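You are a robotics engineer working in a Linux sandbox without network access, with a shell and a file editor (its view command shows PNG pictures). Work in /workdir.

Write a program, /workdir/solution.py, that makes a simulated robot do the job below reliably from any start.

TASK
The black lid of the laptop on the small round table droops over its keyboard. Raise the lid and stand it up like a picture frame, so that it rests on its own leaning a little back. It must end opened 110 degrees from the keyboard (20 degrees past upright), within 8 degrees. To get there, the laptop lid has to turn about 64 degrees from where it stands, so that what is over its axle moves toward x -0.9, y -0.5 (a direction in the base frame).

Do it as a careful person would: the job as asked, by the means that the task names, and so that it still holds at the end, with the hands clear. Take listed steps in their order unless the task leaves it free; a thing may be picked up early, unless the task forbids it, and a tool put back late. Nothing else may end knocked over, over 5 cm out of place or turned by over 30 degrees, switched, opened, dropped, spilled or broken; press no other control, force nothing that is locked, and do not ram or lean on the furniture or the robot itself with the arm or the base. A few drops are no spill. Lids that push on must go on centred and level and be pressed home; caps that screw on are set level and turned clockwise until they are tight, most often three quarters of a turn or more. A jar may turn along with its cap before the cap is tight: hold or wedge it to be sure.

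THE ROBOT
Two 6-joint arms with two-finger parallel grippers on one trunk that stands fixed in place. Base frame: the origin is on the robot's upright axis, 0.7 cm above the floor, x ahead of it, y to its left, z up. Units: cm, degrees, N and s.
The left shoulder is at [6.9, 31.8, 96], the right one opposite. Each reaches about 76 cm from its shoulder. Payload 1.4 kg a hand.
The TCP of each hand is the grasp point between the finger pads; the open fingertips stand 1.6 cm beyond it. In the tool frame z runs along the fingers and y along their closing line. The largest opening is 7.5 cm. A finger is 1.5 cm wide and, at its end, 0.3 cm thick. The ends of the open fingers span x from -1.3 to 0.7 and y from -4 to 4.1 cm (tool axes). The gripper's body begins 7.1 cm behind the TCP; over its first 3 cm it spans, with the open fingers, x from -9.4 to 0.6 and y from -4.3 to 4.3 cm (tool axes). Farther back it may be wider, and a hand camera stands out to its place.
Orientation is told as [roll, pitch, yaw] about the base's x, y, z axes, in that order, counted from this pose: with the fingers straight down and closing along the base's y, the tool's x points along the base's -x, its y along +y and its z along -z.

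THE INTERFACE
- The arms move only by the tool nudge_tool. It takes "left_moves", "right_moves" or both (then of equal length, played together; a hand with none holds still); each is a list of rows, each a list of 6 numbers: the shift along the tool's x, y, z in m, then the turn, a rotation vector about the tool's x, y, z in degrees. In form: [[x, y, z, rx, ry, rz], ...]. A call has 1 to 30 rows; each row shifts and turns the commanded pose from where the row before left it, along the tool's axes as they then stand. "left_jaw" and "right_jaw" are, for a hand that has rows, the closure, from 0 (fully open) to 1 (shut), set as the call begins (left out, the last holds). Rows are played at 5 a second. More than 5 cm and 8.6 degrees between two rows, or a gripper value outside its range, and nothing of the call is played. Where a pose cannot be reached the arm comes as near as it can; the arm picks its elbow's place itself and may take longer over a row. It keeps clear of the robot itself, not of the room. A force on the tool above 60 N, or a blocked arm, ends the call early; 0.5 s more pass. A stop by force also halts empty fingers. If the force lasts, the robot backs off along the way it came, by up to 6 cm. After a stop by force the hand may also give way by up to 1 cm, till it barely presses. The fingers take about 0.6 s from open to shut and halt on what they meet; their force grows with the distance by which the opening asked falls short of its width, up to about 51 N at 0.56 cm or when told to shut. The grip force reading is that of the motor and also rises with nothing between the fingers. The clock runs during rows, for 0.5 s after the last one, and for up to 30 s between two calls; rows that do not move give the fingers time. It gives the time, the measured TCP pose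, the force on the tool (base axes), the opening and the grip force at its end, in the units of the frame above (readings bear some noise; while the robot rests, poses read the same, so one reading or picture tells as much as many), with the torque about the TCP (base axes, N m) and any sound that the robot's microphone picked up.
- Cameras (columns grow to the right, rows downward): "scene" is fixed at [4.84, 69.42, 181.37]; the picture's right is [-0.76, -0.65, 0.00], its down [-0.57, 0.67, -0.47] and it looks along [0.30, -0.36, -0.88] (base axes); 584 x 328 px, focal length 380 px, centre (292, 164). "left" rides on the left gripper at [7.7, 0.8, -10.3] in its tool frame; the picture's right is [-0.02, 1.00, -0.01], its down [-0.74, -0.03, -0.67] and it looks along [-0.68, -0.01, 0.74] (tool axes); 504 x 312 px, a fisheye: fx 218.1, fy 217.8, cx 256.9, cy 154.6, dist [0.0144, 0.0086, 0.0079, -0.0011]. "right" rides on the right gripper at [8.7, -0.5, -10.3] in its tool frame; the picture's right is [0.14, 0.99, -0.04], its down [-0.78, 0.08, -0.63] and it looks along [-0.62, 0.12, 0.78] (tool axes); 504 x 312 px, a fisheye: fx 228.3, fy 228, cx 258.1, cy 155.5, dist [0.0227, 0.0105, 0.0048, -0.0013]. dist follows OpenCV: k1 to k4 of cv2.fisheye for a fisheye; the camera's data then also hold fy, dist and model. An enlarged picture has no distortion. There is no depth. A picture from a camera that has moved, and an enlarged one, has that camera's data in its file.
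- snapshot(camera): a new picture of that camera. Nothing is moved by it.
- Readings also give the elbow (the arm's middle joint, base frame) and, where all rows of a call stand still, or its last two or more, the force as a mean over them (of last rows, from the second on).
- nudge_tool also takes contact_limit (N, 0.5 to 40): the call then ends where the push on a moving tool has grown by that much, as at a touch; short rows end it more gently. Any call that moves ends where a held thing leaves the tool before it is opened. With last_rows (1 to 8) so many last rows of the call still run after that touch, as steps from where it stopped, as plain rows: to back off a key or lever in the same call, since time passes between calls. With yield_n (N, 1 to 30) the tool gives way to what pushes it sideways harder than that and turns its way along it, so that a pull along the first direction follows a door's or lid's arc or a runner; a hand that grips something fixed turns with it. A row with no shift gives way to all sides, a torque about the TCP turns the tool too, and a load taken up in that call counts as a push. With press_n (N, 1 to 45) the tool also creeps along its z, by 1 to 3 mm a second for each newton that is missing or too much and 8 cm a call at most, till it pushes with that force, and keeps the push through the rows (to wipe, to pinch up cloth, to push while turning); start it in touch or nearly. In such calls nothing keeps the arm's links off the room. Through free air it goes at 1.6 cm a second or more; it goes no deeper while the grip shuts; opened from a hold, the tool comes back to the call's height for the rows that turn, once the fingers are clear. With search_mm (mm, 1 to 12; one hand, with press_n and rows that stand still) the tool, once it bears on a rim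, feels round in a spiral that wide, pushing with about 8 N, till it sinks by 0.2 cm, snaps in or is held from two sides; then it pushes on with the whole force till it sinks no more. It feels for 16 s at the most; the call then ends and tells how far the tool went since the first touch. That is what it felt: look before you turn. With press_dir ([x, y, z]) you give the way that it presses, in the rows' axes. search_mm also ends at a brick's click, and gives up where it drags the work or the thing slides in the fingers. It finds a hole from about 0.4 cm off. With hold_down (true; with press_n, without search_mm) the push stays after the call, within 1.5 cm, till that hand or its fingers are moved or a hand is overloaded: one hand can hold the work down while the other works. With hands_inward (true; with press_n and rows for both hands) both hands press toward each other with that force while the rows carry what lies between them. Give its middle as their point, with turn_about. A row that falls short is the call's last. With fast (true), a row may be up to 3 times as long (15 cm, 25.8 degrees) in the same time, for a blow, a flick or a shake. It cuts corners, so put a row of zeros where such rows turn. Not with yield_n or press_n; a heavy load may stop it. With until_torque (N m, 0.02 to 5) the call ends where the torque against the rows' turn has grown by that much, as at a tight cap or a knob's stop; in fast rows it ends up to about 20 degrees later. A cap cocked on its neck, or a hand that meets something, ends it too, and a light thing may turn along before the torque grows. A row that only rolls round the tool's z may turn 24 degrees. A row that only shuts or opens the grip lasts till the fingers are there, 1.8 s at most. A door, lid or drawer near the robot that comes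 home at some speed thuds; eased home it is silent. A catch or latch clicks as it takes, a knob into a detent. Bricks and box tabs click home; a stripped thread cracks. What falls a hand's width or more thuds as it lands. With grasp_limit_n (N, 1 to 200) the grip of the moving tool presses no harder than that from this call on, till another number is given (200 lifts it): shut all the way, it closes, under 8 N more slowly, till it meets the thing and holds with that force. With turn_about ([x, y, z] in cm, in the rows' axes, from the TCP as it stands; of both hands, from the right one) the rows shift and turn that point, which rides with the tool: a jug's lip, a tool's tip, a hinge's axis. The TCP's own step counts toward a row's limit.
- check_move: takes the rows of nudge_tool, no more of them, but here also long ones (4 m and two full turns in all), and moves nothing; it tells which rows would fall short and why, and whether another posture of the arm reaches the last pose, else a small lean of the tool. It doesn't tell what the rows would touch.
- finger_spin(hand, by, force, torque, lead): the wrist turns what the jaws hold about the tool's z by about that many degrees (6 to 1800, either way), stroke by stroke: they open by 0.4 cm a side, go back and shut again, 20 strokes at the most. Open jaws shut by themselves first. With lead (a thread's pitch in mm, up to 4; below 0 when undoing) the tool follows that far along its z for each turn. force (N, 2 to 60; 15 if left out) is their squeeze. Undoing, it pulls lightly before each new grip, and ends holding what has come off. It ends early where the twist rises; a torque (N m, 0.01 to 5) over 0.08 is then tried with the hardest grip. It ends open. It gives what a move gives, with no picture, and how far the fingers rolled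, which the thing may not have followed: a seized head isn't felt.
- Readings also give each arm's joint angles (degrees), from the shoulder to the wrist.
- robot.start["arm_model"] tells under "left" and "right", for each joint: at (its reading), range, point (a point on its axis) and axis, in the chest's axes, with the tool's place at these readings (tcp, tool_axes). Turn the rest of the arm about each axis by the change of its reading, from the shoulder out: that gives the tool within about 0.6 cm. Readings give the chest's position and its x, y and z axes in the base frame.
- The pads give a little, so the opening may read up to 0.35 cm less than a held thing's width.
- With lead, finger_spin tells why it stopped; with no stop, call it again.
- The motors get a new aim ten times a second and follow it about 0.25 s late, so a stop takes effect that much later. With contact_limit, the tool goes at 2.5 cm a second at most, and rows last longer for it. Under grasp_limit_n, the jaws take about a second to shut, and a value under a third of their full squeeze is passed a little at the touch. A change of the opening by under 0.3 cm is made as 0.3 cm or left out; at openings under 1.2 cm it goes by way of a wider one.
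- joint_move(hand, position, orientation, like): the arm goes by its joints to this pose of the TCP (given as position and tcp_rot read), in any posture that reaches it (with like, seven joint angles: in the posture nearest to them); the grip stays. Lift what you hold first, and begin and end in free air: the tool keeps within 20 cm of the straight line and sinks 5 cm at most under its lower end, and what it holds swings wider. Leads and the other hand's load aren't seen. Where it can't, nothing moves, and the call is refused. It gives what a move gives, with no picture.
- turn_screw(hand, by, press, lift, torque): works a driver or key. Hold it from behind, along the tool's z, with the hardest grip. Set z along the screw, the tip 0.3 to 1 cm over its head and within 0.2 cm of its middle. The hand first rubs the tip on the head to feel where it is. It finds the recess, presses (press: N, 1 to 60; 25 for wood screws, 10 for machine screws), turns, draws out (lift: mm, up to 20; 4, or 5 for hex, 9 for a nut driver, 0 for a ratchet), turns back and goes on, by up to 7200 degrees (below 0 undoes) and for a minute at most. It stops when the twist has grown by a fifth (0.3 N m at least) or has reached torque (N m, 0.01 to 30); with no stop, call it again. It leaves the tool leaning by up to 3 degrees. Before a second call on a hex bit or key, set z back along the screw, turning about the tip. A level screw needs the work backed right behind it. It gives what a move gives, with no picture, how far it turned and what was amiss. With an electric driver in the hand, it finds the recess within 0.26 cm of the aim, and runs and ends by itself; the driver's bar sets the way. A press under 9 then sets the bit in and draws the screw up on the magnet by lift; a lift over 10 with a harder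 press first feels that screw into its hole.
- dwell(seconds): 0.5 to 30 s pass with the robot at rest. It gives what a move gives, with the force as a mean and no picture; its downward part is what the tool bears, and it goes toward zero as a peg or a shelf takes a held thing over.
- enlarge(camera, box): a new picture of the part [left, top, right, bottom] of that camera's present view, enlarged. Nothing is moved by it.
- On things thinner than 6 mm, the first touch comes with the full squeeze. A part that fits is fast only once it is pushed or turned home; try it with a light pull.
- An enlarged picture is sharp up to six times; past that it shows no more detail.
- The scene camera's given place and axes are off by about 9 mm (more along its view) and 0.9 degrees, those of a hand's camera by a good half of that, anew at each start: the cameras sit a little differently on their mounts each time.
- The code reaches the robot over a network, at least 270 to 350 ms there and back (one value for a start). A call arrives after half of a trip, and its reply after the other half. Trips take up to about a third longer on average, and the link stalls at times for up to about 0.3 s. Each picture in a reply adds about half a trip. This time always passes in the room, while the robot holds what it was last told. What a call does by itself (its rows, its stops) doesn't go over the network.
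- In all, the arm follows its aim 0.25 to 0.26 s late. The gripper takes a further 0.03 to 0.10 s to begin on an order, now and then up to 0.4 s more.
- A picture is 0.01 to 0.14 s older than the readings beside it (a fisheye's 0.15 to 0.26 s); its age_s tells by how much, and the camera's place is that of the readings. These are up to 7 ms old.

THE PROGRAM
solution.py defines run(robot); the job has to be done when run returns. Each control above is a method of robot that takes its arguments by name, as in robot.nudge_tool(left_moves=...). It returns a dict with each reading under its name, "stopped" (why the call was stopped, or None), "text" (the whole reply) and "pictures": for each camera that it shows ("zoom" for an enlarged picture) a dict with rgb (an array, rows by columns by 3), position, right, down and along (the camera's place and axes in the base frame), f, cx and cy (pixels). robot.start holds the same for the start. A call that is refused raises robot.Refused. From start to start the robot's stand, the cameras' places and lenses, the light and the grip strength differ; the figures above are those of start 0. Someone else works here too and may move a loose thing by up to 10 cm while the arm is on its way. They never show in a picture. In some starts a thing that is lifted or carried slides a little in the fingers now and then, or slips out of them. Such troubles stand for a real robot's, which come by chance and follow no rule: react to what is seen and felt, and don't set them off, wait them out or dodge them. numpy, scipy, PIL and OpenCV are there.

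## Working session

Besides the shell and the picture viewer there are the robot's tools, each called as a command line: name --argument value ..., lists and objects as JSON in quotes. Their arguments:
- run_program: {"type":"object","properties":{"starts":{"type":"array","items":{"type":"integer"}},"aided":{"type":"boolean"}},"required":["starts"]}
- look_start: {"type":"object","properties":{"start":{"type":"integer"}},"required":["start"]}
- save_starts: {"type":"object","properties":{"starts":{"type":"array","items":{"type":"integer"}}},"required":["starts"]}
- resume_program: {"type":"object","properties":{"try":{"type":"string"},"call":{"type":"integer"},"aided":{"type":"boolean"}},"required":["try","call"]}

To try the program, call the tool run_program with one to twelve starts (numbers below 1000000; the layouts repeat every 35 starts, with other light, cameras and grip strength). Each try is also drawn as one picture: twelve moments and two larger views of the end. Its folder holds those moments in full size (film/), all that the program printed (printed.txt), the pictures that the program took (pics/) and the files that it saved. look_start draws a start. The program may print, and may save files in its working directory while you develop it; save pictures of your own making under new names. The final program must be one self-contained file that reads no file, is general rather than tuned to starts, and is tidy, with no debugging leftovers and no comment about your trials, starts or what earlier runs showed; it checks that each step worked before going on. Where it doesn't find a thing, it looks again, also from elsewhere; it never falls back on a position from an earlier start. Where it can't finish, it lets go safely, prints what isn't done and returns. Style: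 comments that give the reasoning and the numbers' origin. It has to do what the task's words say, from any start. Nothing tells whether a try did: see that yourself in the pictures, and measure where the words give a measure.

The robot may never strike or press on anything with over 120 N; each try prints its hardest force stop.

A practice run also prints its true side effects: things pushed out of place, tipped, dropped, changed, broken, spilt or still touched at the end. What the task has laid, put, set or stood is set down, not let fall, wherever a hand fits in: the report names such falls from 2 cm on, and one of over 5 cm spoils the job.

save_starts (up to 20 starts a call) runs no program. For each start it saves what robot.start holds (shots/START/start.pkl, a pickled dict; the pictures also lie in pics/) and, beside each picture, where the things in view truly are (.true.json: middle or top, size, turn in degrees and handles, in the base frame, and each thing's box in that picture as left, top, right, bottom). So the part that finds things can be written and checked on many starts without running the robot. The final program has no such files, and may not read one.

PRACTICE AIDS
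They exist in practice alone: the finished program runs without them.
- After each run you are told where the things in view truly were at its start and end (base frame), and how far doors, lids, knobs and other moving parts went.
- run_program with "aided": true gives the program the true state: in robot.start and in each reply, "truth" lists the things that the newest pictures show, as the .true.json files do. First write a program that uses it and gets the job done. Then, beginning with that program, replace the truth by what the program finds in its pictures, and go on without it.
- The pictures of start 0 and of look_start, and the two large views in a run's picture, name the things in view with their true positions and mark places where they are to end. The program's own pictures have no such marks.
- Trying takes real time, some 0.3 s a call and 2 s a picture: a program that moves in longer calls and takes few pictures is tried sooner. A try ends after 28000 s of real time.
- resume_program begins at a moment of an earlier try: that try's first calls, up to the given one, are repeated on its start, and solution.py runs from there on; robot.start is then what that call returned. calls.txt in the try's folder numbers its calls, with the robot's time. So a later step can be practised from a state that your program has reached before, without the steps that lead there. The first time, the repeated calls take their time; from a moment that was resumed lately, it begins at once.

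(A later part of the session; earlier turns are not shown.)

```bash
cd /workdir && ls && cat core.py
```

```text
__pycache__
core.py
exp1.py
exp2.py
geo.py
job.py
kin.py
lever.py
lib.py
pics
rect.py
runs
sheet.py
shots
sim.py
solution.py
st4.py
st5.py
st6.py
st7.py
st8.py
st9.py
start0
study1.py
study2.py
study3.py
t.py
tab.py
try1.py
import numpy as np
from scipy.optimize import least_squares
from scipy.spatial.transform import Rotation

UP = np.array([0., 0., 1.])
JOINTS = [0, 1, 3, 4, 5, 6]
STIFFNESS = np.array([80., 80., 80., 10., 10., 10.])
FLEX = 0.075
MAX_LEAD = 21.
LID_LENGTH, HALF_WIDTH, SCREEN, BACK = 22.3, 14.8, 0.13, 0.83
GOAL = 110.


def turn(axis, angle):
    x, y, z = axis
    k = np.array([[0, -z, y], [z, 0, -x], [-y, x, 0]])
    return np.eye(3) + np.sin(angle) * k + (1 - np.cos(angle)) * k @ k


def degrees_of(rotation):
    return Rotation.from_matrix(rotation).as_rotvec(degrees=True)


def lid_axes(angle):
    c, s = np.cos(np.radians(angle)), np.sin(np.radians(angle))
    return np.array([c, 0, s]), np.array([-s, 0, c])


class Laptop:
    def __init__(self, hinge, yaw, angle):
        self.hinge, self.yaw, self.angle = np.array(hinge, float), yaw, angle
        self.axes = turn(UP, np.radians(yaw))

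    def world(self, p):
        return self.hinge + np.asarray(p) @ self.axes.T

    def local(self, p):
        return (np.asarray(p) - self.hinge) @ self.axes


class Arm:
    def __init__(self, start, side):
        self.side = side
        model = start['arm_model'][side]
        chest, axes = np.array(start['chest position']), np.array(start['chest axes'])
        self.at = np.array(model['at'])[JOINTS]
        self.points = np.array(model['point'])[JOINTS] @ axes + chest
        self.axes = np.array(model['axis'])[JOINTS] @ axes
        self.axes /= np.linalg.norm(self.axes, axis=1)[:, None]
        self.tcp = np.array(model['tcp']) @ axes + chest
        self.tool = Rotation.from_matrix((np.array(model['tool_axes']) @ axes).T).as_matrix()
        self.low, self.high = np.array(model['range'])[JOINTS].T + [[8], [-8]]
        self.low[2] = 24
        self.high[3] -= 10
        self.aim = self.at.copy()
        self.read(start)

    def read(self, reply):
        self.joints = np.array(reply[self.side + '_joint angles'])[JOINTS]
        self.width = reply[self.side + '_width']
        self.force = np.array(reply[self.side + '_contact_force'])
        self.torque = np.array(reply[self.side + '_wrist_torque'])

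    def chain(self, q):
        rot, shift, points, axes = np.eye(3), np.zeros(3), [], []
        for point, axis, angle in zip(self.points, self.axes, np.radians(q - self.at)):
            points.append(rot @ point + shift)
            axes.append(rot @ axis)
            step = turn(axis, angle)
            shift, rot = shift + rot @ (point - step @ point), rot @ step
        return rot @ self.tcp + shift, rot @ self.tool, np.array(points), np.array(axes)

    def pose(self, q):
        return self.chain(q)[:2]

    def bent(self):
        return self.joints - FLEX * (self.aim - self.joints)

    def solve(self, errors, seed, hold=0.01):
        fit = least_squares(lambda q: np.r_[errors(q), hold * (q - seed)], np.clip(seed, self.low + .1, self.high - .1),
                            bounds=(self.low, self.high), xtol=1e-4, ftol=1e-4)
        return fit.x

    def reach(self, point, rot, seed, on_tool=(0, 0, 0)):
        def errors(q):
            p, r = self.pose(q)
            return np.r_[p + r @ on_tool - point, 0.1 * degrees_of(rot.T @ r)]
        return self.solve(errors, seed, 0.001)

    def shifted(self, q, shift):
        p, r = self.pose(q)
        return self.reach(p + shift, r, q)

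    def lead(self, q, point, force, moment=(0, 0, 0)):
        _, _, points, axes = self.chain(q)
        torques = np.sum(axes * (np.cross((point - points) / 100, force) + moment), axis=1)
        return np.degrees(torques / STIFFNESS) * (1 + FLEX)

    def capped(self, q, lead):
        here = self.pose(self.joints)[0]
        for scale in np.linspace(1, 0, 41):
            if np.linalg.norm(self.pose(q + scale * lead)[0] - here) <= MAX_LEAD:
                break
        return q + scale * lead


class Halted(Exception):
    pass


class Rig:
    def __init__(self, robot):
        self.robot = robot
        self.left, self.right = Arm(robot.start, 'left'), Arm(robot.start, 'right')

    def move(self, goals, jaws=None, step=3., wait=0, **options):
        count = 1
        while True:
            paths = {arm: [arm.pose(arm.aim + (q - arm.aim) * k / count) for k in range(count + 1)] for arm, q in goals.items()}
            rows = {arm: [[*(r0.T @ (p1 - p0) / 100), *degrees_of(r0.T @ r1)] for (p0, r0), (p1, r1) in zip(path, path[1:])]
                    for arm, path in paths.items()}
            every = np.vstack(list(rows.values()))
            longest = max(100 * np.linalg.norm(every[:, :3], axis=1).max(), np.linalg.norm(every[:, 3:], axis=1).max() / 2.2)
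            if longest <= step:
                break
            count = max(count + 1, int(count * longest / step))
        for arm, opening in (jaws or {}).items():
            options[arm.side + '_jaw'] = float(np.clip(1 - opening / 7.5, 0, 1))
        for first in range(0, count + wait, 30):
            moves = {arm.side + '_moves': np.array(r + [[0.] * 6] * wait)[first:first + 30].tolist() for arm, r in rows.items()}
            reply = self.robot.nudge_tool(**moves, **options)
            for arm in (self.left, self.right):
                arm.read(reply)
            if reply['stopped']:
                for arm in goals:
                    arm.aim = arm.joints - arm.lead(arm.joints, arm.pose(arm.joints)[0], arm.force, arm.torque) / (1 + FLEX)
                raise Halted(reply['stopped'])
        for arm, q in goals.items():
            arm.aim = q


# ---------------------------------------------------------------- hand shape
def lower_tip(opening):
    return np.array([0.7, -opening / 2 - 0.25, 1.6])


# stage, opening, yaw, pitch, roll
LEVER = np.array([[0, 0, 74, 26, 68], [1, 7.5, 74, 26, 66], [2, 0, 76, 36, 32], [3, 0, 82, 39, 13], [4, 4, 85, 39, 12], [5, 7.5, 86, 39, 11], [6, 7.5, 88, 42, 1]])


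def lever_pose(arm, laptop, stage, spot, seed):
    opening, yaw, pitch, roll = (np.interp(stage, LEVER[:, 0], column) for column in LEVER.T[1:])
    wanted = pointing(laptop, yaw, pitch, roll)

    def errors(q):
        p, r = arm.pose(q)
        return np.r_[2 * (p + r @ lower_tip(opening) - laptop.world(spot)), 30 * (r[2, 1] - wanted[2, 1]),
                     [5, 5, 10] * (r[:, 2] - wanted[:, 2]), 3 * max(0, 2.4 - (r @ ([9, 0, -11.8] - lower_tip(opening)))[2])]
    return arm.solve(errors, seed, 0.002), opening


def grip_pose(arm, laptop, angle, across, seed, depth=3.2):
    along, normal = lid_axes(angle)
    edge = LID_LENGTH * along + SCREEN * normal

    def shape(r):
        pad = -r[:, 1] @ laptop.axes
        skew = np.clip(np.arctan2(-pad @ along, pad @ normal), 0, 1.35)
        deep = min(depth, 7.5 / np.tan(skew + 1e-6) - 0.7 / np.sin(skew + 1e-6))
        return pad, skew, deep, deep * np.tan(skew) + 0.7 / np.cos(skew)

    def errors(q):
        p, r = arm.pose(q)
        pad, skew, deep, opening = shape(r)
        touch = laptop.local(p + r @ [-1, opening / 2, 1.6 - deep])
        return np.r_[10 * (touch - edge)[[0, 2]], .7 * (touch[1] - across), 30 * pad[1],
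                     .05 * (np.degrees(np.arctan2(-pad @ along, pad @ normal)) - 10), 3 * r[:, 2] @ laptop.axes[:, 1]]
    q = arm.solve(errors, seed)
    _, skew, _, opening = shape(arm.pose(q)[1])
    return q, np.degrees(skew), opening


def pointing(laptop, yaw, pitch, roll):
    down = Rotation.from_euler('ZYZ', [laptop.yaw + yaw, 90 + pitch, roll], degrees=True)
    return down.as_matrix()


def camera_pose(arm, eye, target, seed):
    def errors(q):
        p, r = arm.pose(q)
        camera = p + r @ [8.2, 0, -10.3]
        sight = (target - camera) @ r
        return np.r_[.3 * (camera - eye), 40 * (sight / np.linalg.norm(sight) - [-.36, 0, .93]), 5 * r[2, 1]]
    return arm.solve(errors, seed)
```

```bash
cd /workdir && cat job.py && cat try1.py && cat st7.py
```

```text
from core import *
LOG=lambda *a,**k:None
SPOT=np.array([14.7,-11,0])
TIP=np.array([0,0,1.6])
GRIP_SEED=np.array([30,65,30,50,88,-78.])
class Job(Rig):
    def views(self,laptop):
        qr=camera_pose(self.right,laptop.world([0,-42,30]),laptop.world([9,-4,6]),np.array([10,45,70,10,40,-20.]))
        ql=camera_pose(self.left,laptop.world([-28,4,36]),laptop.world([6,0,8]),np.array([20,20,70,50,90,0.]))
        return {self.right:qr,self.left:ql}
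    def stop_pose(self,laptop,p):
        return self.left.reach(laptop.world(p),pointing(laptop,-20,35,90),np.array([35,60,90,-30,97,-85.]),TIP)
    def enter(self,laptop):
        left,right=self.left,self.right
        q=lever_pose(right,laptop,0,SPOT,np.array([5,70,45,20,45,25.]))[0]
        way=[right.shifted(q,laptop.axes@d) for d in ([-4,-14,11],[-2,-10,4.5],[-.5,-4,3],[0,0,1.7])]
        self.move({right:way[0],left:self.stop_pose(laptop,[-8,-6,12])},{right:0,left:0})
        self.move({right:way[1],left:self.stop_pose(laptop,[-3,-8,3])},step=2)
        self.look('near')
        self.move({right:way[2],left:self.stop_pose(laptop,[-2.5,-8,0])},step=2)
        self.move({right:way[3],left:self.stop_pose(laptop,[-2.5,-8,-2.5])},step=1.5)
        LOG(self,'inserted')
        return q
    def lever(self,laptop,q):
        left,right=self.left,self.right
        stop=self.stop_pose(laptop,[0,-8,-1.4]);heel=laptop.world([0,-8,-1.4]);spot=SPOT.copy()
        def push(q,opening,back,down,roll):
            p,r=right.pose(q)
            lead=right.lead(q,p+r@lower_tip(opening),laptop.axes@[-back,0,-down],-laptop.axes[:,1]*roll)
            self.move({right:right.capped(q,lead),left:stop+left.lead(stop,heel,laptop.axes@[max(2,back-3),0,-4])},{right:opening},step=1.5,wait=1)
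            p1,r1=right.pose(right.bent())
            return degrees_of(r1@r.T)@laptop.axes[:,1],laptop.local(p1+r1@lower_tip(right.width))-spot
        lag,off=push(q,0,0,10,0);LOG(self,'seated',lag=lag,f=off[0]*10,z=off[2]*10)
        spot[2]=off[2]
        if laptop.angle<54:
            push(q,0,3,16,0)
            for stage in (.6,.8,1):
                q,opening=lever_pose(right,laptop,stage,spot,q);lag,off=push(q,opening,5*stage,17,.4*stage);LOG(self,'jack',lag=lag,f=off[0]*10,z=off[2]*10)
            q,opening=lever_pose(right,laptop,0,spot,q);push(q,opening,0,4,0)
        stage=2.
        q,opening=lever_pose(right,laptop,stage,spot+[0,0,.7],q);push(q,opening,0,0,0)
        roll=extra=hold=0.;waited=0;slid=0
        while waited<5:
            q,opening=lever_pose(right,laptop,stage,spot,q)
            back=np.clip(2+6.5*roll+extra,0,32)
            lag,off=push(q,opening,back,14+hold,roll)
            LOG(self,'lever',s=stage*100,back=back,roll=roll*100,hold=hold,lag=lag,f=off[0]*10,z=off[2]*10)
            roll=np.clip(roll+np.clip(.11*lag,-.5,.6),0,4.2)
            extra=np.clip(.8*extra+4*(off[0]-slid)+.8*off[0],-6,7);slid=off[0]
            hold=np.clip(hold+4*(off[2]-.1),roll,10)
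            waited+=1
            if stage==6 and lag<2: break
            if stage<6 and lag<6: stage,waited=min(6,stage+.334),0
        return q,max(60,roll*100)
    def press(self,laptop,force,q):
        p,r=self.right.pose(q)
        return self.right.capped(q,self.right.lead(q,p+r@lower_tip(self.right.width),laptop.axes@force))
    def pull(self,laptop,target,seat,torque,across=0.):
        left,right=self.left,self.right
        q,skew,opening=grip_pose(left,laptop,laptop.angle,across,GRIP_SEED)
        p,r=left.pose(q);side=r[:,1]*2*(opening/7.5)**2
        self.move({left:left.shifted(q,side-8*r[:,2]+2*UP)},{left:7.5})
        self.look('hook')
        self.move({left:left.shifted(q,side-3*r[:,2])},step=2)
        self.move({left:left.shifted(q,side)},step=1.5)
        self.move({left:left.shifted(q,-.2*side),right:self.press(laptop,[3,0,-25],seat)},step=1.5)
        def seen():
            p,r=left.pose(left.bent());tip=laptop.local(p+r@[0,-left.width/2,1.6])
            return np.degrees(np.arctan2(tip[2],tip[0])-BACK/np.hypot(tip[0],tip[2]))
        LOG(self,'straddle',skew=skew,w=opening,est=seen())
        plan=reached=laptop.angle;stuck=0;way=np.sign(target-plan);torque*=.5
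        for k in range(30):
            if k and way*(plan-reached)<5: plan+=np.clip(target-plan,-4,4)
            along,normal=lid_axes(plan);swing=turn(-laptop.axes[:,1],np.radians(plan-laptop.angle))
            q=left.reach(laptop.hinge+swing@(p-laptop.hinge),swing@r,q)
            lead=left.lead(q,laptop.world(LID_LENGTH*along+[0,across,0]),laptop.axes@(way*.55*torque/LID_LENGTH*normal-5*along),-way*laptop.axes[:,1]*.45*torque/100)
            self.move({left:left.capped(q,lead)},{left:0},step=1.5,wait=1 if k else 4,grasp_limit_n=35)
            before,reached=reached,seen()
            LOG(self,'pull',plan=plan,tau=torque,est=reached)
            if left.width<.25: break
            stuck=stuck+1 if way*(reached-before)<.5 and torque>=480 else 0
            if way*(target-reached)<1 or stuck>=2: break
            torque=np.clip(torque+np.clip(15*way*(plan-reached),-40,60),0,480)
        q=left.bent()
        self.move({left:q},step=2,wait=1);LOG(self,'relaxed',est=seen())
        r=left.pose(q)[1];side=r[:,1]*2*(left.width/7.5)**2
        self.move({left:q,right:self.press(laptop,[0,0,-12],seat)},{left:7.5},wait=1)
        self.move({left:left.shifted(q,-7*r[:,2]+side)},step=2);LOG(self,'off')
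        return torque
def run(robot,look):
    job=Job(robot);left,right=job.left,job.right
    job.look=lambda tag:look(job,tag)
    laptop=job.look('start')
    job.move(job.views(laptop),{left:0,right:0})
    laptop=job.look('views')
    q=job.enter(laptop)
    q,torque=job.lever(laptop,q)
    seat=lever_pose(right,laptop,4.7,SPOT,q)[0]
    job.move({right:job.press(laptop,[1,0,-14],seat),left:job.stop_pose(laptop,[-2.5,-8,0])},step=2)
    job.move({left:job.stop_pose(laptop,[-10,-4,14])})
    for k in range(5):
        job.move({left:job.views(laptop)[left]})
        laptop=job.look('between');LOG(job,'levered' if k==0 else 'pulled')
        if abs(laptop.angle-GOAL)<3.5: break
        torque=job.pull(laptop,GOAL if laptop.angle>84 else max(laptop.angle+20,min(90,laptop.angle+25)),seat,torque)
    job.move({right:seat},step=2)
    job.move({right:right.shifted(seat,laptop.axes@[1,-3,5])},step=2)
    job.move({right:right.shifted(seat,laptop.axes@[-2,-15,10])})
    v=job.views(laptop);job.move(v,{left:0,right:0})
    job.look('end');LOG(job,'end')
import re,sys,job,core
from sim import *
def one(n,verbose=False,noise=0,**kw):
    s=Sim(n,**kw);rng=np.random.default_rng(n+kw.get('seed',0));e=rng.normal(size=5)*noise;rec={}
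    def look(j,tag):
        O,f,h,th=lidframe(s.truth()[0]);return core.Laptop(O+e[:3]*[.5,.5,.4],np.degrees(np.arctan2(f[1],f[0]))+e[3],th+1.5*e[4])
    def log(j,tag,**k):
        rec[tag]=s.state()
        if verbose:print(tag,' '.join('%s %.0f'%x for x in k.items()),'w%.1f %.1f|'%(j.left.width,j.right.width),re.sub(r'\S*>table \[.*?\]@\[.*?\]|left|right|\.(?=[ \]])','',s.show()).replace('  ',' ').replace('[ ','['))
    job.LOG=log
    try: job.run(s,look);msg=''
    except core.Halted as x: msg=str(x)
    bad={k:round(v) for k,v in s.hits.items() if k[1] not in('lid','base','table') or not k[0][-2:] in('f0','f1','te')}
    return f"{n} {kw} lev {rec.get('levered',[0])[0]:.0f} "+'th %.1f d(%.1f %.1f) yaw %.1f tilt %.1f'%s.state()+f' maxtilt {s.maxtilt:.0f} lead {s.maxlead:.0f} t {s.d.time:.0f} {bad} {msg}'
if __name__=='__main__':
    print(one(int(sys.argv[1]),True,tau=float(sys.argv[2]),err=0))
from job import *
import geo,sys
np.set_printoptions(precision=1,suppress=True,linewidth=200)
def lap(s):
    O,f,h,th=geo.lidframe(geo.things(s)['laptop lid']);return Laptop(O,np.degrees(np.arctan2(f[1],f[0])),th)
if __name__=='__main__':
  for s in map(int,sys.argv[1:]):
    L=lap(s);a=Arm(geo.FakeRobot(s).start,'right');print(s)
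    q=a.reach(L.world(SPOT),pointing(L,70,40,10),np.array([5,70,45,30,40,-25.]),lower_tip(0))
    for th in (40,46,52,58,64,70,74):
        w=np.interp(th,[46,64],[0,7.5]);q=lever_pose(a,L,th,w,SPOT,q);p,r=a.pose(q);C=L.local(p+np.array([upper_heel(w),[.7,w/2+2.8,-6.3],[-9.4,4.3,-9.3],[.6,4.3,-9.3]])@r.T);u,n=lid_axes(th);Rl=L.axes.T@r
        e=Rotation.from_matrix(Rl).as_euler('ZYZ',degrees=True)-[0,90,0]
        print(' ',th,L.local(p+r@lower_tip(w)),'n',C@n,'h',C[:,1],'r',(C@u)[[0,2]],'ypr',e.round(0),'q',q.round(0))
def lid_distance(points, angle):
    beyond = np.c_[-HALF_WIDTH - points[:, 1], SCREEN - points @ lid_axes(angle)[1]]
    return np.linalg.norm(np.maximum(beyond, 0), axis=1) + np.minimum(beyond.max(axis=1), 0)
```

```bash
cd /workdir && cat sim.py && cat lib.py
```

```text
"""Own rough model of the arms, the table and the laptop, for trying controllers offline."""
import mujoco, pickle, sys, time
from geo import *
class Refused(Exception): pass
def S(v): return ' '.join('%.5f'%x for x in np.ravel(v))
def finger(s):
    V=[]
    for z,xs,t0,t1 in [(1.6,(.7,-.6),0,.25),(0,(.7,-2),0,.55),(-2,(.7,-3.8),0,1.1),(-4,(.7,-6),0,2.),(-6.3,(.7,-9.4),0,2.8)]:
        V.append([(x,s*t,z) for x in xs for t in (t0,t1)])
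    return [np.array(V[i]+V[i+1])/100 for i in range(4)]
class Sim:
    Refused=Refused
    def __init__(s,n,tau=3.,mu=.33,mut=.3,pad=.9,seed=0,err=1.,mass=1.,flex=.075,fr=1.):
        rng=np.random.default_rng(seed+1000*n)
        s.start=pickle.load(open(f'/workdir/shots/{n}/start.pkl','rb'));s.T=things(n)
        s.O,f,h,s.th0=lidframe(s.T['laptop lid']);s.A=np.c_[f,h,UP];s.flex=flex
        s.arms={k:Arm(s,k) for k in('left','right')}
        s.off={k:err*rng.normal(size=6)*[.2,.2,.3,1.5,1.5,1.5] for k in s.arms}
        X='';ACT='';EQ=''
        ME=''.join(f'<mesh name="f{j}{i}" vertex="{S(v)}"/>' for j,sg in enumerate((1,-1)) for i,v in enumerate(finger(sg)))
        for k,a in s.arms.items():
            ct='contype="2" conaffinity="5"' if k=='left' else 'contype="4" conaffinity="3"'
            for i in range(6):
                X+=f'<body name="{k}{i}" gravcomp="1"><inertial pos="{S(a.pt[i]/100)}" mass="{[1,1,1,.5,.4,.3][i]}" diaginertia=".002 .002 .002"/><joint name="{k}{i}" pos="{S(a.pt[i]/100)}" axis="{S(a.ax[i])}" range="{S(np.radians(a.rng[i]-a.at[i]))}" armature=".05" damping="{[8,8,8,1,1,1][i]}" frictionloss="{fr*[.8,.8,.8,.08,.08,.08][i]}"/>'
                ACT+=f'<position name="{k}{i}" joint="{k}{i}" kp="{KJ[i]/(1+flex)}"/>'
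                if i in(1,2): X+=f'<geom name="{k}link{i}" type="capsule" fromto="{S(a.pt[i]/100)} {S(a.pt[i+1]/100)}" size=".035" {ct}/>'
                if i==3: X+=f'<geom name="{k}link3" type="capsule" fromto="{S(a.pt[3]/100)} {S((a.tcp+a.R@[-4.5,0,-16.5])/100+(a.pt[4]-a.tcp-a.R@[-4.5,0,-16.5])/np.linalg.norm(a.pt[4]-a.tcp-a.R@[-4.5,0,-16.5])*.045)}" size=".034" {ct}/>'
            q=Rot.from_matrix(a.R).as_quat()
            X+=f'<body name="{k}tool" pos="{S(a.tcp/100)}" quat="{S(np.r_[q[3],q[:3]])}" gravcomp="1"><inertial pos="0 0 -.1" mass=".3" diaginertia=".001 .001 .001"/>'
            X+=f'<geom name="{k}plate" type="box" pos="-.044 0 -.082" size=".05 .043 .011" {ct}/><geom name="{k}motor" type="cylinder" pos="-.045 0 -.14" size=".031 .047" {ct}/><geom name="{k}cam" type="box" pos=".09 0 -.118" size=".017 .017 .017" {ct}/><geom name="{k}brk" type="box" pos=".035 0 -.122" size=".045 .006 .004" {ct}/>'
            for j,sg in enumerate((1,-1)):
                X+=f'<body name="{k}f{j}" gravcomp="1"><inertial pos="0 0 0" mass=".1" diaginertia=".0001 .0001 .0001"/><joint name="{k}f{j}" type="slide" axis="0 {sg} 0" range="0 .0375" armature="1" damping="100"/>'+''.join(f'<geom name="{k}f{j}_{i}" type="mesh" mesh="f{j}{i}" {ct}/>' for i in range(4))+f'<geom name="{k}f{j}_p" type="box" pos="-.0015 {sg*.0006} -.004" size=".0075 .0008 .0197" friction="{pad} .002 .0001" {ct}/></body>'
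            EQ+=f'<joint joint1="{k}f0" joint2="{k}f1" solref=".005 1"/>'
            ACT+=f'<position name="{k}jaw" joint="{k}f0" kp="36000" forcerange="-102 102"/>'
            X+='</body>'*7
        q=Rot.from_matrix(s.A).as_quat();Q=S(np.r_[q[3],q[:3]]);W=lambda p:S((s.O+s.A@p)/100)
        OB=''
        for nm,t in s.T.items():
            if nm in('water bottle','bottle cap'): OB+=f'<geom name="{nm}" type="cylinder" pos="{S(np.array(t["centre"])/100)}" size="{t["size"][0]/200} {t["size"][2]/200}"/>'
            if nm in('small parts box','parts carton'): OB+=f'<geom name="{nm}" type="box" pos="{S(np.array(t["centre"])/100)}" size="{S(np.array(t["size"])/200)}" euler="0 0 {np.radians(t["yaw"])}"/>'
        xml=f'''<mujoco><compiler angle="radian"/><option timestep=".002" integrator="implicitfast" cone="elliptic" impratio="10" noslip_iterations="3"/>
<default><geom friction="{mu} .002 .0001" solref=".006 1" contype="1" conaffinity="7"/></default><asset>{ME}</asset><worldbody><light pos="0 0 3"/>
<geom name="table" type="box" pos="{W([-1,3,-3.5])}" quat="{Q}" size=".31 .29 .02" friction="{mut} .002 .0001" priority="1" rgba="1 .5 0 1"/>{OB}{X}
<body name="base" pos="{W([0,0,0])}" quat="{Q}"><freejoint name="base"/><geom name="base" type="box" pos=".115 0 -.0075" size=".114 .148 .0075" mass="{.9*mass}"/>
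<body name="lid"><joint name="lid" axis="0 -1 0" range="0 2.27" frictionloss="{tau}" damping=".05" armature=".002" solreffriction=".005 1" solimpfriction=".99 .999 .001"/><geom name="lid" type="box" pos=".1115 0 .0048" size=".1115 .148 .0035" mass="{.42*mass}" rgba=".1 .1 .1 1"/></body></body>
</worldbody><equality>{EQ}</equality><actuator>{ACT}</actuator></mujoco>'''
        s.m=m=mujoco.MjModel.from_xml_string(xml);s.d=d=mujoco.MjData(m)
        d.joint('lid').qpos[0]=np.radians(s.th0)
        s.ji={k:[m.joint(f'{k}{i}').qposadr[0] for i in range(6)] for k in s.arms}
        s.ai={k:[m.actuator(f'{k}{i}').id for i in range(6)] for k in s.arms}
        s.w={k:7.5 for k in s.arms};s.wg=dict(s.w);s.gl={k:51. for k in s.arms}
        for k in s.arms:
            d.joint(k+'f0').qpos[0]=d.joint(k+'f1').qpos[0]=.0375;d.actuator(k+'jaw').ctrl[0]=.0375
            d.qpos[s.ji[k]]=np.radians(s.off[k])
        s.hits={};s.maxtilt=0;s.maxlead=0;s.blocked=0;s.calls=0
        s.play({k:a.q for k,a in s.arms.items()},.3)
        s.start=dict(s.start);s.start['truth']=s.truth()
    def qm(s,k):
        a=s.arms[k];qt=np.degrees(s.d.qpos[s.ji[k]])+a.at-s.off[k];return qt+s.flex/(1+s.flex)*(a.q-qt)
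    def play(s,goal,T):
        n=max(1,int(T/.02));q0={k:a.q.copy() for k,a in s.arms.items()}
        for i in range(n):
            for k,a in s.arms.items():
                a.q=q0[k]+(goal.get(k,q0[k])-q0[k])*(i+1)/n
                s.d.ctrl[s.ai[k]]=np.radians(a.q-a.at+s.off[k])
                s.w[k]+=np.clip(s.wg[k]-s.w[k],-.25,.25);j=s.m.actuator(k+'jaw');s.d.ctrl[j.id]=s.w[k]/200;j.forcerange[:]=[-2*s.gl[k],2*s.gl[k]]
            mujoco.mj_step(s.m,s.d,10)
        for (a,b),F in s.contacts().items(): s.hits[a,b]=max(s.hits.get((a,b),0),np.linalg.norm(F[0]))
        s.maxtilt=max(s.maxtilt,s.state()[4])
    def contacts(s):
        C={};f=np.zeros(6)
        for i in range(s.d.ncon):
            c=s.d.contact[i];a,b=s.m.geom(c.geom1).name,s.m.geom(c.geom2).name
            mujoco.mj_contactForce(s.m,s.d,i,f);F=c.frame.reshape(3,3).T@f[:3]
            if not a.startswith(('left','right')):a,b,F=b,a,-F
            if (a,b) in(('base','table'),('table','base')) or f[0]<.05:continue
            k=(a.split('_')[0],b);o=C.get(k,[np.zeros(3),np.zeros(3),0]);C[k]=[o[0]+F@s.A,o[1]+f[0]*((c.pos*100-s.O)@s.A),o[2]+f[0]]
        return {k:(v[0],v[1]/v[2]) for k,v in C.items()}
    def state(s):
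        b=s.d.body('base');R=s.A.T@b.xmat.reshape(3,3);c=(b.xpos*100-s.O)@s.A+R@[11.5,0,0]-[11.5,0,0]
        return np.degrees(s.d.joint('lid').qpos[0]),c[0],c[1],np.degrees(np.arctan2(R[1,0],R[0,0])),np.degrees(np.arccos(min(1,R[2,2])))
    def show(s): return 'th %.1f d(%.1f %.1f) yaw %.1f tilt %.1f '%s.state()+' '.join(f'{a}>{b} {F.round(0)}@{p.round(0)}' for (a,b),(F,p) in s.contacts().items())
    def truth(s):
        b=s.d.body('base');R=b.xmat.reshape(3,3)
        return [dict(name='laptop lid',axis=list(-R[:,1]),pivot=list(b.xpos*100-14.8*R[:,1]),now=s.state()[0])]
    def read(s,stopped=None):
        r=dict(time=s.d.time,stopped=stopped,pictures={},text='')
        for k,a in s.arms.items():
            q=s.qm(k);p,R,P,X=a.fk(q);Jm=np.r_[np.cross(X,(p-P)/100).T,X.T]
            W=-np.linalg.lstsq(Jm.T,KJ*np.radians(a.q-q),rcond=1e-3)[0]
            r.update({k+'_position':list(p),k+'_tcp_rot':list(Rot.from_matrix(R@R0).as_euler('xyz',degrees=True)),k+'_joint angles':list(np.insert(q,2,0)),k+'_width':round(float(s.d.joint(k+'f0').qpos[0]*200),2),k+'_contact_force':list(W[:3]),k+'_wrist_torque':list(W[3:])})
        return r
    def solve(s,a,p,R,q):
        for _ in range(8):
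            p1,R1,P,X=a.fk(q);e=np.r_[p-p1,15*Rot.from_matrix(R@R1.T).as_rotvec()]
            if np.abs(e).max()<1e-3:break
            Jm=np.r_[np.cross(X,p1-P).T,15*X.T];q=np.clip(q+np.degrees(Jm.T@np.linalg.solve(Jm@Jm.T+.05*np.eye(6),e)),a.rng[:,0],a.rng[:,1])
        return q
    def nudge_tool(s,left_moves=None,right_moves=None,left_jaw=None,right_jaw=None,grasp_limit_n=None,**kw):
        M={k:v for k,v in(('left',left_moves),('right',right_moves)) if v};s.calls+=1
        for k,j in(('left',left_jaw),('right',right_jaw)):
            if j is not None and k in M:
                if not 0<=j<=1: raise Refused('jaw')
                s.wg[k]=7.5*(1-j)
            if grasp_limit_n and k in M:s.gl[k]=min(51,grasp_limit_n)
        n=len(next(iter(M.values())));assert n<=30
        for i in range(n):
            g={}
            for k,rows in M.items():
                a=s.arms[k];x=np.array(rows[i]);assert np.linalg.norm(x[:3])<=.05 and np.linalg.norm(x[3:])<=8.6
                a.cp=a.cp+a.cR@x[:3]*100;a.cR=a.cR@Rot.from_rotvec(x[3:],degrees=True).as_matrix();g[k]=s.solve(a,a.cp,a.cR,a.q)
            s.play(g,.2)
            for k in M:
                a=s.arms[k];q=s.qm(k);lead=np.linalg.norm(a.fk(q)[0]-a.cp);s.maxlead=max(s.maxlead,lead)
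                if lead>24:
                    s.blocked+=1;a.cp,a.cR=a.fk(q)[:2];s.play({k:q},.1);s.play({},.5);return s.read(f'stopped ({k} hand): the arm was blocked')
        s.play({},.5);return s.read()
    def dwell(s,seconds): s.play({},seconds);return s.read()
    def snapshot(s,camera):
        r=s.read();r['truth']=s.truth();return r
import numpy as np,pickle
from scipy.spatial.transform import Rotation as Rot
from scipy.optimize import least_squares
np.set_printoptions(precision=2,suppress=True,linewidth=200)
J=[0,1,3,4,5,6]
R0=np.diag([-1.,1,-1])
def rot(axis,a):
    x,y,z=axis; K=np.array([[0,-z,y],[z,0,-x],[-y,x,0]])
    return np.eye(3)+np.sin(a)*K+(1-np.cos(a))*K@K
def rpy2R(a): return Rot.from_euler('xyz',a,degrees=True).as_matrix()@R0
def rv(R): return np.degrees(Rot.from_matrix(R).as_rotvec())
class Arm:
    def __init__(s,robot,side):
        start=robot.start; s.robot=robot; s.side=side
        m=start['arm_model'][side]; c=np.array(start['chest position']); A=np.array(start['chest axes']).T
        s.at=np.array(m['at'])[J]; s.rng=np.array(m['range'])[J]
        s.pt=np.array(m['point'])[J]@A.T+c; s.ax=np.array(m['axis'])[J]@A.T
        s.ax/=np.linalg.norm(s.ax,axis=1)[:,None]
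        s.tcp=A@np.array(m['tcp'])+c; s.R=Rot.from_matrix(A@np.array(m['tool_axes']).T).as_matrix()
        s.q=s.at.copy(); s.cp,s.cR=s.fk(s.q)[:2]; s.last=start
    def fk(s,q):
        R=np.eye(3);t=np.zeros(3);P=[];X=[]
        for i in range(6):
            P.append(R@s.pt[i]+t);X.append(R@s.ax[i])
            r=rot(s.ax[i],np.radians(q[i]-s.at[i]))
            t=t+R@(s.pt[i]-r@s.pt[i]);R=R@r
        return R@s.tcp+t,R@s.R,np.array(P),np.array(X)
    def ik(s,p,R,q0,wr=0.3):
        def f(q):
            a,B=s.fk(q)[:2]; return np.r_[a-p,wr*rv(R.T@B),0.001*(q-q0)]
        lo=s.rng[:,0]+3;hi=s.rng[:,1]-3; lo[2]=22
        r=least_squares(f,np.clip(q0,lo+.1,hi-.1),bounds=(lo,hi)); return r.x,np.linalg.norm(r.fun[:3]),np.linalg.norm(r.fun[3:6])/wr
    def rows(s,qs,ds=3.,da=6.):
        rows=[];q=s.q;p,R=s.cp,s.cR
        for q1 in qs:
            n=1
            while True:
                ps=[s.fk(q+(q1-q)*k/n)[:2] for k in range(n+1)]
                if all(np.linalg.norm(a[0]-b[0])<=ds and np.linalg.norm(rv(a[1].T@b[1]))<=da for a,b in zip(ps,ps[1:])):break
                n+=1
            for p1,R1 in ps[1:]:
                rows.append([*(R.T@(p1-p)/100),*rv(R.T@R1)]);p,R=p1,R1
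            q=q1
        s.q=q;s.cp,s.cR=p,R
        return [[float(v) for v in r] for r in rows]
    def go(s,qs,jaw=None,ds=3.,da=6.,**kw):
        rows=s.rows(qs,ds,da)
        for i in range(0,len(rows),30):
            a={s.side+'_moves':rows[i:i+30],**kw}
            if jaw is not None:a[s.side+'_jaw']=jaw
            r=s.last=s.robot.nudge_tool(**a)
            if r['stopped']: print('STOPPED',r['stopped']);break
        s.report();return r
    def report(s):
        r=s.last;p=np.array(r[s.side+'_position']);R=rpy2R(r[s.side+'_tcp_rot']);q=np.array(r[s.side+'_joint angles'])[J]
        a,B=s.fk(q)[:2]
        print(f"t={r['time']:.1f} p",p,'dp',p-s.cp,'dR',rv(R@s.cR.T),'dq',q-s.q,'F',r[s.side+'_contact_force'],'w',r[s.side+'_width'],'fkerr',round(np.linalg.norm(a-p),2),round(np.linalg.norm(rv(B.T@R)),2))
def truth(r,name):
    t=r.get('truth') or []
    if isinstance(t,dict): t=t.get('things',[])
    for x in t:
        if x['name']==name:return x
def lidframe(l):
    h=-np.array(l['axis']);h/=np.linalg.norm(h); f=np.cross(h,[0,0,1]); return np.array(l['pivot'])+14.8*h,f,h,l['now']
KJ=np.array([80,80,80,10,10,10.])
def offset(a,q,pt,F,M=(0,0,0)):
    """joint offsets (deg) that make the arm at q exert force F (N) at world point pt (cm) and moment M (Nm)"""
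    p,R,P,X=a.fk(q)
    tau=np.array([X[i]@(np.cross((pt-P[i])/100,F)+M) for i in range(6)])
    return np.degrees(tau/KJ)
def both(robot,goals,jaws={},ds=2.,da=4.,hold=0,**kw):
    """goals: {arm: q}; straight in joint space, played together"""
    n=1
    while True:
        P={a:[a.fk(a.q+(q-a.q)*k/n)[:2] for k in range(n+1)] for a,q in goals.items()}
        if all(np.linalg.norm(x[0]-y[0])<=ds and np.linalg.norm(rv(x[1].T@y[1]))<=da for ps in P.values() for x,y in zip(ps,ps[1:])):break
        n+=1
    rows={}
    for a,ps in P.items():
        p,R=a.cp,a.cR;rr=[]
        for p1,R1 in ps[1:]:
            rr.append([float(v) for v in (*(R.T@(p1-p)/100),*rv(R.T@R1))]);p,R=p1,R1
        rows[a]=rr+[[0.]*6]*hold;a.cp,a.cR,a.q=p,R,goals[a]
    for i in range(0,n+hold,30):
        r=robot.nudge_tool(**{a.side+'_moves':rr[i:i+30] for a,rr in rows.items()},**{a.side+'_jaw':v for a,v in jaws.items()},**kw)
        for a in goals:a.last=r
        if r['stopped']: print('STOPPED',r['stopped']);raise SystemExit
    return r
def meas(a,r): return np.array(r[a.side+'_joint angles'])[J]
def lim(a,q,o,qm=None,mx=21.):
    p=a.fk(q if qm is None else qm)[0]
    while np.linalg.norm(a.fk(q+o)[0]-p)>mx:o=o*.97
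    return q+o
```

```bash
cd /workdir && cat exp2.py && cat geo.py && cat sheet.py && ls runs | tail -20 && ls shots/0 shots/0/pics
```

```text
import sys; sys.path.insert(0,'/workdir')
from lever import *
def run(robot):
    a=Arm(robot,'right');b=Arm(robot,'left')
    l=truth(robot.start,'laptop lid')
    O,f,h,th0=lidframe(l);A=np.c_[f,h,UP]
    q,i,c=lev(a,O,A,th0-5,14.5,-11,seed(a,O,A),0)
    p,R=a.fk(q)[:2]
    qs=[a.ik(p+A@d,R,q)[0] for d in ([-2,-14,3],[0,-7,1.3],[0,0,1.])]
    Rb=A@aim(-20,35,90);tb=np.array([0,0,1.6]);sb=np.array([35,60,90,-30,97,-85.])
    pb=lambda d:b.ik(O+A@d-Rb@tb,Rb,sb)[0]
    qm=a.q.copy();qm[3]=0;qm[0]=-15
    qn=b.q.copy();qn[2]+=15;qn[1]-=25;qn[3]=10;qn[0]=20
    both(robot,{a:qm,b:qn},{a:1.,b:1.},3,6)
    both(robot,{a:qs[0],b:pb([-5,-8,9])},{},3,6)
    both(robot,{a:qs[1],b:pb([-2,-8,2])})
    both(robot,{a:qs[2],b:pb([-1.5,-8,-1])})
    qb=pb([0,-8,-1.3]);tipb=O+A@[0,-8,-1.3]
    def look():
        for c in ['right','scene','left']:
            l=truth(robot.snapshot(camera=c),'laptop lid')
            if l:return lidframe(l)
    def show(tag,r,pr=True):
        qr=meas(a,r);pp,RR=a.fk(qr)[:2];vb,vl=VV(r['right_width']);pl,Rl=b.fk(meas(b,r))[:2]
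        L=(hand_balls(r['right_width'])[:-6,:3]@RR.T+pp-O)@A;est=lidangle(L).max()
        if pr:
            O1,f1,h1,th=look()
            print(tag,'tip',((pp+RR@vb-O)@A).round(1),'est %.1f true %.1f'%(est,th),((O1-O)@A).round(1)[:2],'yaw %.1f'%np.degrees(f1@h),'F',(np.array(r['right_contact_force'])@A).round(0),'L',((pl+Rl@tb-O)@A).round(1),(np.array(r['left_contact_force'])@A).round(0),r['left_width'])
        return est
    vb,vl=VV(0)
    qc=q+offset(a,q,p+R@vb,A@[0,0,-15]);r=both(robot,{a:qc,b:qb+offset(b,qb,tipb,A@[3,0,-4])},{},1.5,4,1)
    tau=150
    for k,th in enumerate(list(np.linspace(th0+3,76,6))+[76,76]):
        w=min(7.5,7.5*(th-th0)/(min(th0+20,72)-th0))
        q,i,c=lev(a,O,A,th,14.5,-11,q,w);p,R=a.fk(q)[:2];vb,vl=VV(w);u,n=un(th)
        r2=((p+R@vl-O)@A)@u;Fl=tau/r2*(n-.2*u)
        qc=lim(a,q,offset(a,q,p+R@vl,A@Fl)+offset(a,q,p+R@vb,A@[2,0,-11-tau/45]),meas(a,r),23)
        r=both(robot,{a:qc,b:qb+offset(b,qb,tipb,A@[-.8*(Fl[0]+3),0,-4])},{a:1-w/7.5},1,3,2);est=show('%.0f tau %.0f'%(th,tau),r,k in(3,7))
        tau=np.clip(tau+8*(th+3-est),60,340)
    q1=meas(a,r);p,R=a.fk(q1)[:2]
    q1=a.ik(p+A@[0,0,-((p+R@vb-O)@A)[2]],R,q1)[0];tipa=p+R@vb
    r=both(robot,{a:q1+offset(a,q1,tipa,A@[1,0,-15]),b:pb([-2,-8,0])},{},1.5,4)
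    both(robot,{b:pb([-7,-6,12])},{b:0.},3,6)
    O2,f2,h2,th1=look();A2=np.c_[f2,h2,UP]
    qh,Q,i=hook(b,O2,A2,th1,1,np.array([30,65,30,50,88,-78.]),d=3.,gap=1.5);print(i)
    p,R=b.fk(qh)[:2]
    qpre=b.ik(p-R[:,2]*6,R,qh)[0]
    both(robot,{b:b.ik(p-R[:,2]*6-f2*10+3*UP,R,qh)[0]},{},3,6);both(robot,{b:qpre});r=both(robot,{b:qh},{},1.5,4,1);show('in',r)
    qc=lim(a,q1,offset(a,q1,tipa,A@[4,0,-27]))
    both(robot,{a:qc},{},1.5,4)
    for th in np.linspace(th1,110,7):
        u,n=un(th);Q=hook(b,O2,A2,th,1,qh)[1];g=np.radians(180-Q);w=min(7.5,3.5*np.tan(g)+.7/np.cos(g))
        qh,Q,i=hook(b,O2,A2,th,1,qh,d=3.5,w=w);E=O2+A2@(22.3*u+[0,1,0])
        F=.5*tau/22.3*n-8*u;M=-h2*.5*tau/100
        r=both(robot,{a:qc,b:qh+offset(b,qh,E,A2@F,M)},{b:1.},1,3,3,grasp_limit_n=25 if th<90 else 40);show('%.0f Q%.0f w%.1f'%(th,Q,w),r)
from lib import *
import json
UP=np.array([0,0,1.])
class FakeRobot:
    def __init__(s,n): s.start=pickle.load(open(f'/workdir/shots/{n}/start.pkl','rb'))
def things(n):
    T={}
    for c in ['scene','left','right']:
        for t in json.load(open(f'/workdir/shots/{n}/pics/000_{c}.true.json'))['things']: T.setdefault(t['name'],t)
    return T
def hand_balls(w):
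    g=w/2;B=[]
    for s in (1,-1):
        for z,xs,t0,t1 in [(1.6,(.7,-.6),0,.25),(0,(.7,-2),0,.55),(-2,(.7,-3.8),.1,1.1),(-4,(.7,-6),.3,2.),(-6.3,(.7,-4,-9.4),.4,2.8)]:
            for x in xs:
                for t in (t0,t1): B.append((x,s*(g+t),z,0,s if z>-5 else 0))
    for x in (.6,-4.4,-9.4):
        for y in (-4.3,0,4.3):
            for z in (-7.1,-9.3): B.append((x,y,z,0,0))
    B+=[(-4.5,0,-12,3,0),(-4.5,0,-16,3.2,0),(-8.3,0,-11,1.8,0),(9,0,-11.8,1.9,0),(2,0,-12.2,.6,0),(5.5,0,-12.2,.6,0)]
    return np.array(B)
def arm_balls(a,q,HB):
    p,R,P,X=a.fk(q)
    pts=[HB[:,:3]@R.T+p];rad=[HB[:,3]]
    w5=p+R@[-4.5,0,-16.5]; e=P[4]-w5; e/=np.linalg.norm(e)
    ex=[w5+4.5*e,P[3],(P[3]+w5)/2+3*e]+[P[2]+(P[3]-P[2])*k for k in (0,.25,.5,.75)]
    return p,R,np.vstack(pts+[ex]),np.r_[HB[:,3],3.8,3.8,3.5,4.5,3.8,3.6,3.5],np.r_[HB[:,4],[0]*7]
def sbox(L,c,hs):
    d=np.abs(L-c)-hs; return np.linalg.norm(np.maximum(d,0),axis=1)+np.minimum(d.max(1),0)
def scyl(L,cx,cy,r,z0,z1):
    d=np.c_[np.hypot(L[:,0]-cx,L[:,1]-cy)-r,np.abs(L[:,2]-(z0+z1)/2)-(z1-z0)/2]; return np.linalg.norm(np.maximum(d,0),axis=1)+np.minimum(d.max(1),0)
def slid(L,th):
    t=np.radians(th);c,s=np.cos(t),np.sin(t)
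    return sbox(np.c_[L[:,0]*c+L[:,2]*s,L[:,1],-L[:,0]*s+L[:,2]*c],[11.1,0,.48],[11.2,14.8,.35])
def sbase(L): return sbox(L,[11.5,0,-.75],[11.4,14.8,.75])
def edge(th,h,r=22.25,n=0.15):
    t=np.radians(th);return np.array([r*np.cos(t)-n*np.sin(t),h,r*np.sin(t)+n*np.cos(t)])
import sys,cv2,numpy as np
def sheet(files,out,cols,scale=1.0,labels=None):
    ims=[cv2.imread(f) for f in files]
    h=max(i.shape[0] for i in ims); w=max(i.shape[1] for i in ims)
    rows=(len(ims)+cols-1)//cols
    S=np.zeros((rows*h,cols*w,3),np.uint8)
    for k,i in enumerate(ims):
        i=i.copy()
        cv2.putText(i,str(labels[k] if labels else k),(5,22),0,0.7,(0,255,255),2)
        S[k//cols*h:k//cols*h+i.shape[0],k%cols*w:k%cols*w+i.shape[1]]=i
    if scale!=1: S=cv2.resize(S,None,fx=scale,fy=scale,interpolation=cv2.INTER_AREA)
    cv2.imwrite(out,S)
if __name__=='__main__':
    for a in range(0,36,12):
        sheet([f'shots/{s}/pics/000_scene.png' for s in range(a,a+12)],f'pics/sheet{a}.png',3,labels=list(range(a,a+12)))
005_start8
006_start3
006_start36
006_start43
006_start8
007_start13
008_start8
009_start8
010_start3
011_start3
012_start3
012_start8
013_start3
013_start8
014_start3
014_start8
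015_start8
016_start8
017_start3
017_start8
shots/0:
pics
start.pkl

shots/0/pics:
000_left.json
000_left.png
000_left.true.json
000_right.json
000_right.png
000_right.true.json
000_scene.json
000_scene.png
000_scene.true.json
```

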